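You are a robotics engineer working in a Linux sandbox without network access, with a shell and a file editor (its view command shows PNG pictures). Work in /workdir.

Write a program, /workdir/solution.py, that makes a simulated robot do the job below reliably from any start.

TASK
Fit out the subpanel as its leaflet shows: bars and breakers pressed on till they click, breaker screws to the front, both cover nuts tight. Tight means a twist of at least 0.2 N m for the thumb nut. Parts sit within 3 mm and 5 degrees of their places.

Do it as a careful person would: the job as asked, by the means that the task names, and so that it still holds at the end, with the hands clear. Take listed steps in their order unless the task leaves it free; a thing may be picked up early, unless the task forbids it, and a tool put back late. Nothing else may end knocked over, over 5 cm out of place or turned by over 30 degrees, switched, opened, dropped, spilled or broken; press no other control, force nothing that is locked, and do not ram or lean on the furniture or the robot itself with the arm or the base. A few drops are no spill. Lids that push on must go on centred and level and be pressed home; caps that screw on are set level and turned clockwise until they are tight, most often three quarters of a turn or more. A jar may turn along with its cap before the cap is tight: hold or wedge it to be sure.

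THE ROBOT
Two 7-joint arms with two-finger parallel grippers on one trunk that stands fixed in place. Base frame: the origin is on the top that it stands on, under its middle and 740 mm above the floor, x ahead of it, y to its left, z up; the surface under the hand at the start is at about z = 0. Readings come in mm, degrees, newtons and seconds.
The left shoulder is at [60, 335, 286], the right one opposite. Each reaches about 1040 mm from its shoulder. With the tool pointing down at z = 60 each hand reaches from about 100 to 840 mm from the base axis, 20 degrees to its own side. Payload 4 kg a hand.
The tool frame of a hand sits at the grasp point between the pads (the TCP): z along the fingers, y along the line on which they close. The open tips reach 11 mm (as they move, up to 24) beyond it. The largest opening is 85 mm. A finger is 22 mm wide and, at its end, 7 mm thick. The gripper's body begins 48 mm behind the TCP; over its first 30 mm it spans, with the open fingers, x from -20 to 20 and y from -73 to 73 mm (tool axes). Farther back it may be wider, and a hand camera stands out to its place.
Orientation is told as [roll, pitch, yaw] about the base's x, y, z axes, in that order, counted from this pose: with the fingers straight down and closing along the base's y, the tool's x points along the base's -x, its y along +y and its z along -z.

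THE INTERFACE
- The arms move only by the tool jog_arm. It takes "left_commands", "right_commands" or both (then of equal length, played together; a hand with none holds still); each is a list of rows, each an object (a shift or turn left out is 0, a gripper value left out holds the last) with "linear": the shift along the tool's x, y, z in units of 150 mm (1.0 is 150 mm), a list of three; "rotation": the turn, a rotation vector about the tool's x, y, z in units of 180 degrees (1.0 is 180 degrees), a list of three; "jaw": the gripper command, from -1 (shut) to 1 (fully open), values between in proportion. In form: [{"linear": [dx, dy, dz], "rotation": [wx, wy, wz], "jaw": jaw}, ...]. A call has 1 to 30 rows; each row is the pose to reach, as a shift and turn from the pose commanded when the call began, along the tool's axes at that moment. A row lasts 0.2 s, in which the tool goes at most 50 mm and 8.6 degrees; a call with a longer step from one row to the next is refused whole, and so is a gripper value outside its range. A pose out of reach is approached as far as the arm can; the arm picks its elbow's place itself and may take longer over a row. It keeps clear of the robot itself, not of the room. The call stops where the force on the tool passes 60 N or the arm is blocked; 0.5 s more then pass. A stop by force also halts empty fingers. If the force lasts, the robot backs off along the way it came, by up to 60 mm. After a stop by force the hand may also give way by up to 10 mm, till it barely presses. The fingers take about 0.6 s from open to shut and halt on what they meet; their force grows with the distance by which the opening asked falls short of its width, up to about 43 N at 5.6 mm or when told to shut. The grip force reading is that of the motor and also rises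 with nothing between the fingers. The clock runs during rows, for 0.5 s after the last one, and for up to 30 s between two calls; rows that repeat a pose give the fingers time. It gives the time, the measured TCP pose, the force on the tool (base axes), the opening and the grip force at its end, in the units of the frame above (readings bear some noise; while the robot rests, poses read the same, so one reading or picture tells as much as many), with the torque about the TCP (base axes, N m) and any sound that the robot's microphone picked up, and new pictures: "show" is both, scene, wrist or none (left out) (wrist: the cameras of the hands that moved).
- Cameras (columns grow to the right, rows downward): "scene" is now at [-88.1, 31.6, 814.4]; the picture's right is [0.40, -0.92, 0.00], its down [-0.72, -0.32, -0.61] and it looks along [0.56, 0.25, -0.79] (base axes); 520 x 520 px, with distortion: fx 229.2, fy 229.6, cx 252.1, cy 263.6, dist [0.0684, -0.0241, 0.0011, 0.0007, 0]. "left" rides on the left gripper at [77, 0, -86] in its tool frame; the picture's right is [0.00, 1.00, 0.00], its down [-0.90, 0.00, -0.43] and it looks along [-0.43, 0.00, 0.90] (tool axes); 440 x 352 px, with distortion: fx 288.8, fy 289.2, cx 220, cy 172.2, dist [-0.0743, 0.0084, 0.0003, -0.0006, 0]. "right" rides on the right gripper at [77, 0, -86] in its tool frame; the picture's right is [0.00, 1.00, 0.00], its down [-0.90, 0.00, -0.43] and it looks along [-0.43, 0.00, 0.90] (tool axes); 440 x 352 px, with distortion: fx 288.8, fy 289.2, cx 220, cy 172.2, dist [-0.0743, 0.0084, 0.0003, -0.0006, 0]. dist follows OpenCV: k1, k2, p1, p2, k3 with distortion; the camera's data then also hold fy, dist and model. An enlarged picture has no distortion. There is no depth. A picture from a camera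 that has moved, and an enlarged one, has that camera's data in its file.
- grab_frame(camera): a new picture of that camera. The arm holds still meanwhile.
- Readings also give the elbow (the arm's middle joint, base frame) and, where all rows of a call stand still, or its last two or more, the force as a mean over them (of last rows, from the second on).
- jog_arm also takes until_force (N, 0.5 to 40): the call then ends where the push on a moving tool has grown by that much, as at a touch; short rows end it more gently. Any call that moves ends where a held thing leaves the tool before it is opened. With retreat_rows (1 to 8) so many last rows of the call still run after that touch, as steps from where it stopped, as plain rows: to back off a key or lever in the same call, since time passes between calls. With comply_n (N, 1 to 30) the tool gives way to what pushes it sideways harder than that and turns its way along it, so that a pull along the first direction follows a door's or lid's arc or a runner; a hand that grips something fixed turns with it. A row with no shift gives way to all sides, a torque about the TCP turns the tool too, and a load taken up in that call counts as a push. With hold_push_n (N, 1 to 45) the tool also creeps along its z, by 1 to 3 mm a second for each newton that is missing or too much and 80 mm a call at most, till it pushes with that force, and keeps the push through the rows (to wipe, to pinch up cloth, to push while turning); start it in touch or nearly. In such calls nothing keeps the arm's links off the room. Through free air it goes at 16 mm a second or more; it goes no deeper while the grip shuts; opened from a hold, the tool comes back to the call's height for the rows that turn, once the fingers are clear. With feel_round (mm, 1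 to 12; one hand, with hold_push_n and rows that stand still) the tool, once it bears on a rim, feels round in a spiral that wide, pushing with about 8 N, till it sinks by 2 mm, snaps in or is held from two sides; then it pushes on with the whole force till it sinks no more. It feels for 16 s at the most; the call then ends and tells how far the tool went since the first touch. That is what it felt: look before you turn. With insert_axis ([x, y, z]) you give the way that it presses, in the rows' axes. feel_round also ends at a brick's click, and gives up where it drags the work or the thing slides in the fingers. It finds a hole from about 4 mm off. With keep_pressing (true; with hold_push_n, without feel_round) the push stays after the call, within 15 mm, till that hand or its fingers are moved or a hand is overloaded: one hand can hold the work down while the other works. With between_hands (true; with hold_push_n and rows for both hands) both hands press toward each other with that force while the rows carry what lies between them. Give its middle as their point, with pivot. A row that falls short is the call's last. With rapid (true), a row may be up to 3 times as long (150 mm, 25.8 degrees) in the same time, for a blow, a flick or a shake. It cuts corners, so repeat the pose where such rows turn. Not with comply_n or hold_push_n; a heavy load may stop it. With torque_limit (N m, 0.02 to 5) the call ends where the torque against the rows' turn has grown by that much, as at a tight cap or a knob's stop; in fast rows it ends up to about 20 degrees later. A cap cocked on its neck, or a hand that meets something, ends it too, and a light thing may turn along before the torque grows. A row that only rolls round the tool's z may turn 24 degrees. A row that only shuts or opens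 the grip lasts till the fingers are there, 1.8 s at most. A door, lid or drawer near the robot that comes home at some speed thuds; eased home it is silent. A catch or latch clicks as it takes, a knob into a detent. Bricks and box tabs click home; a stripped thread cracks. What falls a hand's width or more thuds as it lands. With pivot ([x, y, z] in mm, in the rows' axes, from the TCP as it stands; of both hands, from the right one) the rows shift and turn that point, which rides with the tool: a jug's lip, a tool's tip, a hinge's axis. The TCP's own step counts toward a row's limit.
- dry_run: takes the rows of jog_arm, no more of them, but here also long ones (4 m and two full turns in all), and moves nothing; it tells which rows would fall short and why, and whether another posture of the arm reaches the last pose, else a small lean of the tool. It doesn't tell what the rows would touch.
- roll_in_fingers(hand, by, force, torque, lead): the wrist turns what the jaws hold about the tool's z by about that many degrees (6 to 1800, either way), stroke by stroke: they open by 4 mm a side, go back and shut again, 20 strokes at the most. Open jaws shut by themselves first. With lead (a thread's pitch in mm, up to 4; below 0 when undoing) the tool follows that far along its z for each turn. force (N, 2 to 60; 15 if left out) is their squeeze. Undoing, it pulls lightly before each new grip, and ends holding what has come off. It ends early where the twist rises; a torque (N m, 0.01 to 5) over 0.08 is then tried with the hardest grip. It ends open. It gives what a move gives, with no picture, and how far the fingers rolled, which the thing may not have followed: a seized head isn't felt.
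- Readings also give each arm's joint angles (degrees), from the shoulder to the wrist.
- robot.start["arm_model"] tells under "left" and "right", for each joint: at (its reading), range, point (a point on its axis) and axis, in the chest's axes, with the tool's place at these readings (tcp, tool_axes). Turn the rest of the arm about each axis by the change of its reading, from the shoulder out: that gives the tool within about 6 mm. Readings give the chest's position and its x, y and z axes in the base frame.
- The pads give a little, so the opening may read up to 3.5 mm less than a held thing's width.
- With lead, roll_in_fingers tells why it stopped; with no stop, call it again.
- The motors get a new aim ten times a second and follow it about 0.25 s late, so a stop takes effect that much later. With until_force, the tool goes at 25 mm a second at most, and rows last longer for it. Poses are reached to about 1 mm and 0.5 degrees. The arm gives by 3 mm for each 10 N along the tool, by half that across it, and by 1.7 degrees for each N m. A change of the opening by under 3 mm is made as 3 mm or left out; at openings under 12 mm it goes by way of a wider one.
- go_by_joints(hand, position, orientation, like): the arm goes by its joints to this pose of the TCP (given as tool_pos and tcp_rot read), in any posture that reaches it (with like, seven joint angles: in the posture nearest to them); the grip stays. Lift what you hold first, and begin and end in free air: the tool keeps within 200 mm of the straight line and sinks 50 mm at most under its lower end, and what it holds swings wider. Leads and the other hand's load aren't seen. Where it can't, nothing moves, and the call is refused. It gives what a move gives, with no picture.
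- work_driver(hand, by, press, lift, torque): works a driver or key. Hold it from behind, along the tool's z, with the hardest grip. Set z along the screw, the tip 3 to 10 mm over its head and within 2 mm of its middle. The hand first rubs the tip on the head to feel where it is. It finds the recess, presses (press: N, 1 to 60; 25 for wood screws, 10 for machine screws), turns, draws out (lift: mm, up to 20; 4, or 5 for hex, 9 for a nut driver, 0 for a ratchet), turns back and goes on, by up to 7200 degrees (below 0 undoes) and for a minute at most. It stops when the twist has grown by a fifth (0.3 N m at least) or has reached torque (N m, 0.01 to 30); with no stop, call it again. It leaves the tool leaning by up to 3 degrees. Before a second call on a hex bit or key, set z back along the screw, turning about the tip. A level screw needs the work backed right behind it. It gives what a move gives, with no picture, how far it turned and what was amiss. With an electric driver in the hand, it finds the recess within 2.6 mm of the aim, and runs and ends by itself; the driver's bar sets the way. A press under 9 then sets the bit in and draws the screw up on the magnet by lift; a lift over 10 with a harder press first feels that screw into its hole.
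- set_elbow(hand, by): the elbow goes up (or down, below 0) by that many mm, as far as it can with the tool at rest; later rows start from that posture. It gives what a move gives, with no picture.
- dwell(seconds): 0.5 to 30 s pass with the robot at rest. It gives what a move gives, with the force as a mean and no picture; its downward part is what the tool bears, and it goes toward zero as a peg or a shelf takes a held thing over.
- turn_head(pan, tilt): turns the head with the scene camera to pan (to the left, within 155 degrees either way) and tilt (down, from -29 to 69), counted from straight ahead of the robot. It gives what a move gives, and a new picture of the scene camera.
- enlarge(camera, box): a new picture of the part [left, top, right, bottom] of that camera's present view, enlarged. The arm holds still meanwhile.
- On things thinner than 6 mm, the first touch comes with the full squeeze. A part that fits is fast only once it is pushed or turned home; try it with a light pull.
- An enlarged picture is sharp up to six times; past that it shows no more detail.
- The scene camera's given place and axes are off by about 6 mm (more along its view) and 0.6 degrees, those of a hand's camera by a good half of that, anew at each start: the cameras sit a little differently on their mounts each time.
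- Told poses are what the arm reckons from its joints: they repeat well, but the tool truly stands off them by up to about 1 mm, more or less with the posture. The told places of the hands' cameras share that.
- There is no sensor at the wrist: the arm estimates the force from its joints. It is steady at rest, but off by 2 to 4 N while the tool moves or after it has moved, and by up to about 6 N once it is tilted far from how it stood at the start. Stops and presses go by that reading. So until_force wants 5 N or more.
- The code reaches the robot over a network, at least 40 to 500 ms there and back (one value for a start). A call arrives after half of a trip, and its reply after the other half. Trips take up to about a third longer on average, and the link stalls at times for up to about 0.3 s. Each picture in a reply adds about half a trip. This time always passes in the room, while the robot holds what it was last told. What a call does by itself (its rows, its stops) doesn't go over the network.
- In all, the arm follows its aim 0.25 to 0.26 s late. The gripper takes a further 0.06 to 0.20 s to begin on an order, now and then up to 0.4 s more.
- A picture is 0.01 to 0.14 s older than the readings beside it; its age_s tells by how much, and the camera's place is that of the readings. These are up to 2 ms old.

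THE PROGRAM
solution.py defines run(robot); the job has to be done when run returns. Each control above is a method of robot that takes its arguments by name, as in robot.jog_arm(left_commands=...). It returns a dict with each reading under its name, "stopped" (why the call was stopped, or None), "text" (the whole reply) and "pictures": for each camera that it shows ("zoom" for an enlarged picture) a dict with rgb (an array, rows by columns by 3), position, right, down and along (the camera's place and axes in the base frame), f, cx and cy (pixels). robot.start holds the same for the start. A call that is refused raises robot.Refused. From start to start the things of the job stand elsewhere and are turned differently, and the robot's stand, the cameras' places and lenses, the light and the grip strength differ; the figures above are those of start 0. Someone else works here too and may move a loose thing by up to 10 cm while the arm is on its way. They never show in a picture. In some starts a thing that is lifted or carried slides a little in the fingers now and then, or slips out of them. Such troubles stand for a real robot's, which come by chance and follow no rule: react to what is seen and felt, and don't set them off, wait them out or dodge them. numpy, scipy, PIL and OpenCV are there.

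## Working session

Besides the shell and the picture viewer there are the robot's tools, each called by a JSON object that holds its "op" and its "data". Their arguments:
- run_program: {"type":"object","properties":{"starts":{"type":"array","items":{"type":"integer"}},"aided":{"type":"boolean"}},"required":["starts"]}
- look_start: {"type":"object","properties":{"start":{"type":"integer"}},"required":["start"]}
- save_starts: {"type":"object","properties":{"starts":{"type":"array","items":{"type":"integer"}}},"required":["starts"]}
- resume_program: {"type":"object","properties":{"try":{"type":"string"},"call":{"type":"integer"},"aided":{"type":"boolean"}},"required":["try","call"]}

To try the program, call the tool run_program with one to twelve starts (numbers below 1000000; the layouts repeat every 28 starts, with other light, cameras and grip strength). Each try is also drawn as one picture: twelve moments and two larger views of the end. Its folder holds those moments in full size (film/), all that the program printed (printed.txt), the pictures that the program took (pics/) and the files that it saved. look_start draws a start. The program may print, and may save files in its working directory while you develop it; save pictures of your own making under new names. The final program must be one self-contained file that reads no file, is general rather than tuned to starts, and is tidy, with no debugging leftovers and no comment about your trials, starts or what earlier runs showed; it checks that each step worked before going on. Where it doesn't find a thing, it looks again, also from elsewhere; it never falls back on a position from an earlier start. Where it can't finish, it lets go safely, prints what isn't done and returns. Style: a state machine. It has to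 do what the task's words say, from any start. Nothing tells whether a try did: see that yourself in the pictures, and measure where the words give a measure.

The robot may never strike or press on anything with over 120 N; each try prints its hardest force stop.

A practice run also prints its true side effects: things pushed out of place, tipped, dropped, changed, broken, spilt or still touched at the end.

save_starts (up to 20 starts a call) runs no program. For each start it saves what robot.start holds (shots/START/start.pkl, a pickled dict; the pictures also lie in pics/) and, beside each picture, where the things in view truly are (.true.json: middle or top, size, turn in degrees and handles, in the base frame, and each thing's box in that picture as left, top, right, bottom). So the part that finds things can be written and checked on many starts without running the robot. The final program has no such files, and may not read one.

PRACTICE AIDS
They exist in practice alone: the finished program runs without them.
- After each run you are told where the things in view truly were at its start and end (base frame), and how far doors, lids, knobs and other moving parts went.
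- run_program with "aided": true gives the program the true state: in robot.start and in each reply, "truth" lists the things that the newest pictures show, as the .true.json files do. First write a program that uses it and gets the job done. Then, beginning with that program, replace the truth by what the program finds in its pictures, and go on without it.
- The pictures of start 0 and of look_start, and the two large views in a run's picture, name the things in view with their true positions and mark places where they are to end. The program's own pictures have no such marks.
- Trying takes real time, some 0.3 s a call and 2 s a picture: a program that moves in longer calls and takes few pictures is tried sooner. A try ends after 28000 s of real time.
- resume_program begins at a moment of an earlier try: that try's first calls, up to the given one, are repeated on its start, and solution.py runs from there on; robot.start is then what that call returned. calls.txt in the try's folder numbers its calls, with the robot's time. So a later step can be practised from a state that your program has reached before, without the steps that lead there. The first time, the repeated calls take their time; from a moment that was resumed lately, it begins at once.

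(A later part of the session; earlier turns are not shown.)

```bash
cd /workdir; ls dev; wc -l dev/p*.py; ls -d tries/* 2>/dev/null | tail -20; ls
```

```text
build.sh
cal1.py
d1.py
d2.py
df2.py
dimfit.py
e1.py
e2.py
e3.py
e4.py
e5.py
e6.py
geo.py
ins.py
lg.sh
lib.py
mm.py
mock.py
off.py
p1.py
p2.py
p3.py
p4.py
p5.py
p6.py
shapes_p.py
sub.py
t1.py
t10.py
t11.py
t12.py
t13.py
t14.py
t15.py
t16.py
t17.py
t18.py
t19.py
t2.py
t20.py
t21.py
t3.py
t4.py
t5.py
t6.py
t7.py
t8.py
t9.py
tri.py
vis.py
x1.py
x2.py
x3.py
x4.py
x5.py
x6.py
x7.py
xlib.py
  252 dev/p1.py
  167 dev/p2.py
  235 dev/p3.py
  182 dev/p4.py
  444 dev/p5.py
  404 dev/p6.py
 1684 total
__pycache__
bak
dev
pics
runs
shots
solution.py
start0
tmp
```

```bash
cd /workdir/dev; cat p1.py p2.py
```

```text
from collections import Counter, namedtuple
from functools import lru_cache
from itertools import chain, compress, islice, product
from types import SimpleNamespace

import cv2
import numpy as np
from scipy.optimize import least_squares
from scipy.spatial.transform import Rotation


# ---------------------------------------------------------------- poses (4 x 4, mm)

def pose(at=(0, 0, 0), turn=(0, 0, 0)):
    """Pose from a place and a rotation vector in degrees, or a rotation matrix."""
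    T = np.eye(4)
    turn = np.asarray(turn, float)
    T[:3, :3] = turn if turn.ndim == 2 else cv2.Rodrigues(np.radians(turn))[0]
    T[:3, 3] = at
    return T


def flat(x, y, yaw, z=0.0):
    return pose((x, y, z), (0, 0, yaw))


def inv(T):
    return pose(-T[:3, :3].T @ T[:3, 3], T[:3, :3].T)


def apply(T, points):
    return np.asarray(points, float) @ T[:3, :3].T + T[:3, 3]


def turn_of(T):
    return np.degrees(Rotation.from_matrix(T[:3, :3]).as_rotvec())


def yaw_of(T):
    return np.degrees(np.arctan2(T[1, 0], T[0, 0]))


def unit(v):
    return v / (np.linalg.norm(v, axis=-1, keepdims=True) + 1e-12)


def wrap(angle, period=360.0):
    return (angle + period / 2) % period - period / 2


# ---------------------------------------------------------------- shapes

UNKNOWN = (np.nan,) * 3
TABLE = (120, 120, 125)
SIDE_LIGHT = (0.14, 0.04, 0)  # how much lighter a face looks for being turned toward the lamps


class Shape:
    """A rigid thing made of coloured blocks and upright cylinders, with points along their edges."""

    def __init__(self, shading=0.36, matt=1.0):
        """shading: how much darker its sides look; matt: how far its lightness can be trusted beside its hue."""
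        self.shading, self.weights = shading, np.array([matt, 1, 1], np.float32)
        self.low, self.high = np.zeros((0, 3)), np.zeros((0, 3))
        self.colour, self.round = np.zeros((0, 3)), np.zeros(0, bool)
        self.points, self.along = np.zeros((0, 3)), np.zeros((0, 3))

    def _solid(self, low, high, colour, is_round):
        self.low, self.high = np.vstack([self.low, low]), np.vstack([self.high, high])
        self.colour, self.round = np.vstack([self.colour, colour]), np.append(self.round, is_round)

    def _edge(self, points, along):
        self.points = np.vstack([self.points, points])
        self.along = np.vstack([self.along, np.broadcast_to(along, points.shape)])

    def block(self, xs, ys, zs, colour, step=2.5, edges='all'):
        """edges: 'all', 'top' or None, for those that are tracked."""
        span = np.array([sorted(xs), sorted(ys), sorted(zs)], float)
        self._solid(span[:, 0], span[:, 1], colour, False)
        for axis in {'all': (0, 1, 2), 'top': (0, 1), None: ()}[edges]:
            count = int(round((span[axis, 1] - span[axis, 0]) / step))
            a, b = [k for k in range(3) if k != axis]
            for i, j in ((0, 1), (1, 1), (0, 0), (1, 0))[:2 if edges == 'top' else 4]:
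                points = np.zeros((count, 3))
                points[:, axis] = np.interp(np.arange(count) + 0.5, (0, max(count, 1)), span[axis])
                points[:, a], points[:, b] = span[a, i], span[b, j]
                self._edge(points, np.eye(3)[axis])

    def label(self, xs, ys, z, colour, step=2.5):
        self.block(xs, ys, (z - 0.02, z), colour, step, 'top')

    def disc(self, x, y, radius, zs, colour, count=16):
        self._solid((x - radius, y - radius, zs[0]), (x + radius, y + radius, zs[1]), colour, True)
        a = np.arange(count) * 2 * np.pi / max(count, 1)
        self._edge(np.c_[x + radius * np.cos(a), y + radius * np.sin(a), 0 * a + zs[1]],
                   np.c_[-np.sin(a), np.cos(a), 0 * a])

    def corners(self, margin=0):
        return np.array(list(product(*zip(self.low.min(0) - margin, self.high.max(0) + margin))))

    def cast(self, origin, rays):
        """Distance, colour and surface normal where rays from one origin first meet the shape."""
        rays = np.where(np.abs(rays) < 1e-9, 1e-9, rays)
        a, b = (self.low - origin) / rays[:, None], (self.high - origin) / rays[:, None]
        enter, leave = np.minimum(a, b), np.maximum(a, b)
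        if self.round.any():
            off = origin[:2] - (self.low + self.high)[self.round, :2] / 2
            radius = (self.high - self.low)[self.round, 0] / 2
            square = (rays[:, :2] ** 2).sum(1)[:, None]
            mid = -(rays[:, :2] @ off.T) / square
            half = mid ** 2 - ((off ** 2).sum(1) - radius ** 2) / square
            half = np.where(half > 0, np.sqrt(np.abs(half)), -1.0)
            enter[:, self.round, :2] = (mid - half)[..., None]
            leave[:, self.round, :2] = (mid + half)[..., None]
        near = enter.max(2)
        near[(near > leave.min(2)) | (near < 0)] = np.inf
        rows, first = np.arange(len(rays)), near.argmin(1)
        normal = -np.eye(3)[enter[rows, first].argmax(1)] * np.sign(rays)
        return near[rows, first], self.colour[first], normal


def cast(things, origin, rays):
    """Distance and expected colour along rays into a scene of (shape, pose) pairs on the table."""
    distance = np.where(rays[:, 2] < -1e-3, -origin[2] / np.minimum(rays[:, 2], -1e-3), 1e4)
    colour = np.tile(np.array(TABLE, float), (len(rays), 1))
    for shape, T in things:
        start, local = apply(inv(T), origin), rays @ T[:3, :3]
        a, b = ((corner - start) / (local + 1e-12) for corner in (shape.low.min(0), shape.high.max(0)))
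        near = np.flatnonzero(np.minimum(a, b).max(1) <= np.maximum(a, b).min(1) + 1e-6)
        if len(near):
            d, c, n = shape.cast(start, local[near])
            hit = d < distance[near]
            distance[near[hit]] = d[hit]
            n = n[hit] @ T[:3, :3].T
            colour[near[hit]] = c[hit] * (1 - shape.shading * np.clip(1 - n[:, 2], 0, 1) + n @ SIDE_LIGHT)[:, None]
    return distance, colour * daylight(things, origin + rays * distance[:, None])[:, None]


def daylight(things, points):
    """The share of the light that reaches points beside the things that stand on the table."""
    share = np.ones(len(points))
    for shape, T in things:
        if T[2, 3] < 3 and T[2, 2] > 0.99:
            local, low, high = apply(inv(T), points), shape.low.min(0), shape.high.max(0)
            gap = np.linalg.norm((local - local.clip(low, high))[:, :2], axis=1)
            height, half = np.maximum(high[2] - local[:, 2], 1e-6), (high - low)[:2].mean() / 2
            share *= 1 - 0.27 * (gap > 0.01) * (1 - gap / np.hypot(gap, height)) * half / np.hypot(gap + 8, half)
    return share


# ---------------------------------------------------------------- pictures

class View:
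    """A picture without distortion, and the pose of the camera that took it."""

    def __init__(self, picture, mount, hand, grey=None):
        self.hand = hand
        self.focal, self.centre = picture['f'], np.array([picture['cx'], picture['cy']]) - 0.5
        rgb = picture['rgb']
        if picture.get('dist') is not None:
            K = np.array([[self.focal, 0, self.centre[0]], [0, picture['fy'], self.centre[1]], [0, 0, 1]])
            square = K.copy()
            square[1, 1] = self.focal
            rgb = cv2.undistort(rgb, K, np.asarray(picture['dist'], float), None, square)
        self.rgb = rgb.astype(np.float32)
        self.size = np.array(rgb.shape[1::-1])
        u, _, vt = np.linalg.svd(np.array([picture['right'], picture['down'], picture['along']]).T)
        self.told = pose(picture['position'], u @ vt)
        self.set_mount(mount)
        self.grey = np.median(self.rgb[:rgb.shape[0] * 2 // 3:4, ::4].reshape(-1, 3), 0) if grey is None else grey

    def set_mount(self, mount):
        self.pose = self.told @ mount
        self.origin = self.pose[:3, 3]

    def project(self, points):
        local = (np.asarray(points, float) - self.origin) @ self.pose[:3, :3]
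        return self.centre + self.focal * local[..., :2] / np.maximum(local[..., 2:], 1e-3)

    def rays(self, pixels):
        xy = (np.asarray(pixels, float) - self.centre) / self.focal
        return unit(np.concatenate([xy, np.ones_like(xy[..., :1])], -1) @ self.pose[:3, :3].T)

    def on_level(self, pixels, z):
        rays = self.rays(pixels)
        return self.origin + rays * (z - self.origin[2]) / rays[..., 2:]

    def shows(self, pixels, margin=2):
        return ((pixels > margin) & (pixels < self.size - 1 - margin)).all(-1)

    def sample(self, pixels):
        grid = pixels.reshape(len(pixels), -1, 2).astype(np.float32)
        colours = cv2.remap(self.rgb, grid, None, cv2.INTER_LINEAR, borderMode=cv2.BORDER_REPLICATE)
        return colours.reshape(pixels.shape[:-1] + (3,))

    def laid_flat(self, grid, cell):
        """The picture's features at a grid of points, blank where the hand hides them."""
        pixels = self.project(grid)
        blur = 0.4 * cell * self.focal / max(self.origin[2] - grid[0, 0, 2], 50)
        image = features(cv2.GaussianBlur(self.rgb, (0, 0), blur), self.grey)
        for shape, T in self.hand:
            for low, high in zip(shape.low, shape.high):
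                outline = self.project(apply(T, list(product(*zip(low, high))))).clip(-3000, 3000)
                cv2.fillConvexPoly(image, cv2.convexHull(outline.astype(np.int32)), (0, 0, 0))
        return cv2.remap(image, pixels.astype(np.float32), None, cv2.INTER_LINEAR)


class Edges:
    """The edge points of a shape that a view should show, each with the step in colour expected across it."""

    def __init__(self, view, shape, T, others):
        points = apply(T, shape.points)
        pixels = view.project(points)
        index = np.flatnonzero(view.shows(pixels, 4))
        points, pixels = points[index], pixels[index]
        along = view.project(points + 0.1 * shape.along[index] @ T[:3, :3].T) - pixels
        across = unit(along)[:, ::-1] * (1, -1)
        distance = np.linalg.norm(points - view.origin, axis=1)
        scale = view.focal / np.maximum((points - view.origin) @ view.pose[:3, 2], 1.0)
        aside = across * np.maximum(0.6 * scale, 1.2)[:, None]
        d, c = cast([(shape, T)] + others, view.origin, view.rays(np.vstack([pixels, pixels - aside, pixels + aside])))
        d, (_, before, after) = d[:len(index)], c.reshape(3, -1, 3)
        step = np.nan_to_num(after - before)
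        step -= (1 - shape.weights[0]) * step.mean(1, keepdims=True)
        keep = (d > distance - 0.5) & (np.linalg.norm(step, axis=1) > 14)
        keep &= np.linalg.norm(along, axis=1) > 0.025 * scale
        self.view, self.index = view, index[keep]
        self.points = shape.points[self.index]
        self.across, self.scale, self.step = across[keep], scale[keep], unit(step[keep])

    def find(self, T, reach):
        """Looks for each edge within reach (mm) of where the pose puts it."""
        pixels = self.view.project(apply(T, self.points))
        half = int(np.clip(reach * np.median(self.scale), 2, 40)) + 2
        offsets = np.arange(-half, half + 1)
        line = pixels[:, None] + offsets[:, None] * self.across[:, None]
        along = (self.across[:, ::-1] * (1, -1) * np.clip(0.3 * self.scale, 0.5, 1.5)[:, None])[:, None]
        profile = sum(self.view.sample(line + k * along) for k in (-2, -1, 0, 1, 2)) / 5
        profile = (profile * self.step[:, None]).sum(2)
        slope = cv2.GaussianBlur(np.gradient(profile, axis=1), (5, 1), 0.9)
        peak = (slope[:, 1:-1] >= slope[:, :-2]) & (slope[:, 1:-1] > slope[:, 2:]) & self.view.shows(line[:, 1:-1], 1)
        near = np.exp(-0.5 * (offsets[1:-1] / half) ** 2 * 2.5)
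        rows, best = np.arange(len(pixels)), (np.sqrt(np.abs(slope[:, 1:-1])) * (slope[:, 1:-1] > 0) * peak * near).argmax(1) + 1
        a, b, c = slope[rows, best - 1], slope[rows, best], slope[rows, best + 1]
        shift = offsets[best] + np.clip(0.5 * (a - c) / np.minimum(a - 2 * b + c, -1e-6), -1, 1)
        self.found = pixels + shift[:, None] * self.across
        self.weight = np.clip((b - 1.5) / 8, 0, 1) * peak[rows, best - 1]

    def misses(self, T, points=None):
        """How far (mm) each edge was found from where the pose puts it."""
        pixels = self.view.project(apply(T, self.points if points is None else points))
        return ((pixels - self.found) * self.across).sum(1) / self.scale


# ---------------------------------------------------------------- the kit
# Frames of the box and of the parts in it: x toward slot 1, y to the front, z up from the foot.

BLACK, WHITE, BRASS, RAIL = (81, 82, 87), (215, 215, 218), (176, 152, 92), (88, 88, 88)
CAPS = {'main': (101, 101, 102), 'red': (190, 90, 93), 'yellow': (203, 186, 92), 'white': (205, 205, 208),
        'blue': (78, 117, 182), 'blank': (168, 173, 186)}
SLOTS = ['main', 'main', 'red', 'red', 'yellow', 'yellow', 'white', 'blue', 'white',
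         'yellow', 'blue', 'blue', 'yellow', 'blank']
UPRIGHT = (0, 0, 1)
PITCH = 19.05
RIM = 56.0


def slot_x(index):
    return (6.5 - index) * PITCH


def box_shape():
    s, wall = Shape(0.5), (170, 182, 195)
    s.block((-165, 165), (-90, 90), (0, 4.4), (140, 150, 162), edges=None)
    s.block((-165, 165), (-90, -87.4), (0, RIM), wall, 6)
    s.block((-165, 165), (87.4, 90), (0, 28), wall, 6, 'top')
    for xs in ((-165, -123.2), (-96.8, -13.2), (13.2, 96.8), (123.2, 165)):
        s.block(xs, (87.4, 90), (28, RIM), wall, 3)
    for side in (-1, 1):
        s.block((side * 165, side * 162.4), (-90, 90), (0, RIM), wall, 6)
        s.disc(side * 147, 45, 4.5, (0, RIM), (190, 198, 210), 0)
        s.disc(side * 147, 45, 2.0, (0, 69.4), (235, 238, 245), 10)
        s.label((side * 36.9, side * 93.1), (45.9, 60.1), 4.45, WHITE, 3)
        for x in (23, 107):
            s.disc(side * x, 53, 7.0, (0, 22), (105, 107, 108), 16)
            s.disc(side * x, 53, 1.75, (0, 31), (125, 127, 128), 0)
    s.block((-137.9, 137.9), (-64.4, 20.5), (0, 14.4), RAIL, edges=None)
    s.block((-137.9, 137.9), (16.25, 20.5), (0, 21.7), RAIL, edges=None)
    s.block((-137.9, 137.9), (-64.4, -60.25), (0, 21.7), RAIL, edges=None)
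    s.label((-133.6, 133.6), (-30.15, 0.15), 14.5, WHITE, 4)
    s.label((-134.2, 134.2), (-54.1, -32), 14.5, (215, 145, 100), 4)
    for index, name in enumerate(SLOTS):
        x = slot_x(index)
        if name != 'white':
            s.label((x - 8.45, x + 8.45), (-15.7, -1.2), 14.55, (62, 64, 72) if name == 'main' else CAPS[name], 4)
        s.block((x - 0.85, x + 0.85), (-51.7, -34.3), (14.5, 24), (215, 145, 100), edges=None)
    return s


def breaker_shape(name, poles):
    s, extra = Shape(), PITCH / 2 * (poles - 1)
    s.block((-9.1 - extra, 9.1 + extra), (-37.45, 37.45), (0, 40.1), BLACK)
    s.block((-9.1 - extra, 9.1 + extra), (-21.95, 21.95), (40.1, 58), CAPS[name], 2)
    s.label((-7.85 - extra, 7.85 + extra), (6.4, 19.6), 58.05, WHITE, 2)
    for x in set() if name == 'blank' else {-extra, extra}:
        s.label((x - 5, x + 5), (-19.05, 1), 58.05, BLACK, 2)
        s.block((x - 3.7, x + 3.7), (-8.8, -2.2), (58, 66.6), BLACK, 2)
        s.disc(x, 30.1, 4.1, (40.1, 40.6), BRASS, 12)
    if poles == 2:
        s.block((-extra, extra), (-8, -3), (62, 66), BLACK, edges=None)
    return s


def grommet_shape():
    s, rubber = Shape(0.55), (82, 82, 89)
    s.block((-12.5, 12.5), (-2.05, 2.05), (0, 27), rubber, 1.3)
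    s.block((-15.5, 15.5), (-2.05, 2.05), (0, 0.1), (45, 45, 48), edges=None)
    for side in (-1, 1):
        s.block((-15.95, 15.95), (side * 2.05, side * 6.45), (0, 27), rubber, 1.3)
    return s


def bar_shape(base, metal, matt):
    s = Shape(0.25, matt)
    s.block((-55.1, 55.1), (-7.6, 7.6), (0, 13.1), np.multiply(base, 0.8), 2)
    for side in (-1, 1):
        s.block((side * 47.9, side * 55.1), (-7.6, 7.6), (13, 13.15), base, edges=None)
    s.block((-47.9, 47.9), (-4.4, 4.4), (13.1, 22.1), metal, 1.5, 'top')
    for k in range(8):
        s.disc((k - 3.5) * 12, 0, 3.3, (22.1, 22.5), (180, 180, 188), 10)
    return s


def nut_shape():
    s = Shape(0.04, 0.15)
    s.disc(0, 0, 6, (0, 0.01), BRASS, 20)
    s.disc(0, 0, 6, (0, 5), BRASS, 0)
    s.disc(0, 0, 12.6, (4.6, 4.9), BRASS, 40)
    s.disc(0, 0, 12.1, (4.6, 16), BRASS, 40)
    s.disc(0, 0, 3.0, (0, 16.05), (40, 30, 15), 20)
    return s


def cover_shape():
    s, paint = Shape(), (170, 180, 192)
    s.block((-166, 166), (1.8, 91), (0, 2.3), paint, 4, 'top')
    s.block((-166, 166), (-91, -45.8), (0, 2.3), paint, 4, 'top')
    for side in (-1, 1):
        s.block((side * 166, side * 135.4), (-45.8, 1.8), (0, 2.3), paint, 4, 'top')
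        s.disc(side * 147, 45, 3.9, (0, 2.35), (90, 90, 95), 12)
    s.label((-132.6, 132.6), (-84.1, -51.7), 2.35, WHITE, 4)
    s.label((30.2, 113.9), (42.4, 68.2), 2.35, (220, 180, 50), 3)
    s.disc(0, 28, 7, (0, 14), RAIL, 0)
    s.disc(0, 28, 10.75, (14, 23.5), RAIL, 24)
    return s


SHAPES = {
    'box': box_shape(), 'grommet': grommet_shape(), 'nut': nut_shape(), 'cover': cover_shape(),
    'neutral bar': bar_shape((190, 190, 193), (155, 157, 168), 1.0), 'ground bar': bar_shape((80, 128, 92), BRASS, 0.4),
    **{name: breaker_shape(name, 2 if name in ('main', 'red') else 1) for name in CAPS}}
PERIOD = {'grommet': 180, 'neutral bar': 180, 'ground bar': 180, 'nut': 1}
FAMILY = {kind: 'breaker' if kind in CAPS else kind.split()[-1] for kind in SHAPES}
SIBLINGS = [('yellow', 'white', 'blue', 'blank'), ('main', 'red'), ('neutral bar', 'ground bar')]


def leaflet():
    """The parts in the leaflet's order, each with its seat in the box."""
    steps = [('grommet', flat(x, 88.7, 0, 28)) for x in (110, 0, -110)]
    steps += [('neutral bar', flat(65, 53, 0, 22)), ('ground bar', flat(-65, 53, 0, 22))]
    steps += [(SLOTS[int(index)], flat(slot_x(index), -22, 0, 14.4)) for index in (0.5, 2.5, *range(4, 14))]
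    return steps + [('cover', flat(0, 0, 0, RIM))] + [('nut', flat(x, 45, 0, RIM + 2.3)) for x in (147, -147)]


@lru_cache(None)
def resting_poses(kind, fallen):
    """The ways a part can lie on the table: upright, and on its sides if it may have fallen."""
    sides = {'breaker': [(0, 90, 0), (0, -90, 0), (90, 0, 0), (-90, 0, 0)], 'grommet': [(90, 0, 0), (0, 90, 0)],
             'bar': [(90, 0, 0)], 'nut': [(35, 0, 0), (90, 0, 0)], 'cover': []}[FAMILY[kind]]
    turns = [pose(turn=turn) for turn in sides * fallen]
    spans = [apply(turn, SHAPES[kind].points) for turn in turns]
    return [np.eye(4)] + [pose((*-(span.min(0) + span.max(0))[:2] / 2, -span[:, 2].min())) @ turn
                          for turn, span in zip(turns, spans)]


def rest_near(kind, T):
    return max(resting_poses(kind, True), key=lambda rest: rest[2, :3] @ T[2, :3])


def up_in(T):
    """Which way is up in a part's own frame, coarsely."""
    return tuple(np.round(T[2, :3] * 4) / 4)


class Part:
    """A loose part, where and how well it was last seen, and the grasps on it that have failed."""

    def __init__(self, kind, T, score=1.0):
        self.kind, self.pose, self.score, self.failed = kind, T, score, []

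    @property
    def shape(self):
        return SHAPES[self.kind]

    @property
    def upright(self):
        return up_in(self.pose) == UPRIGHT

    @property
    def grasps(self):
        return grasps(self.kind, up_in(self.pose))

    @property
    def middle(self):
        return apply(self.pose, self.shape.corners().mean(0))

    def core(self, size):
        """A cloud of points along its edges, shrunk toward its middle."""
        return (self.middle + size * (apply(self.pose, self.shape.points[::2]) - self.middle))[None]
```

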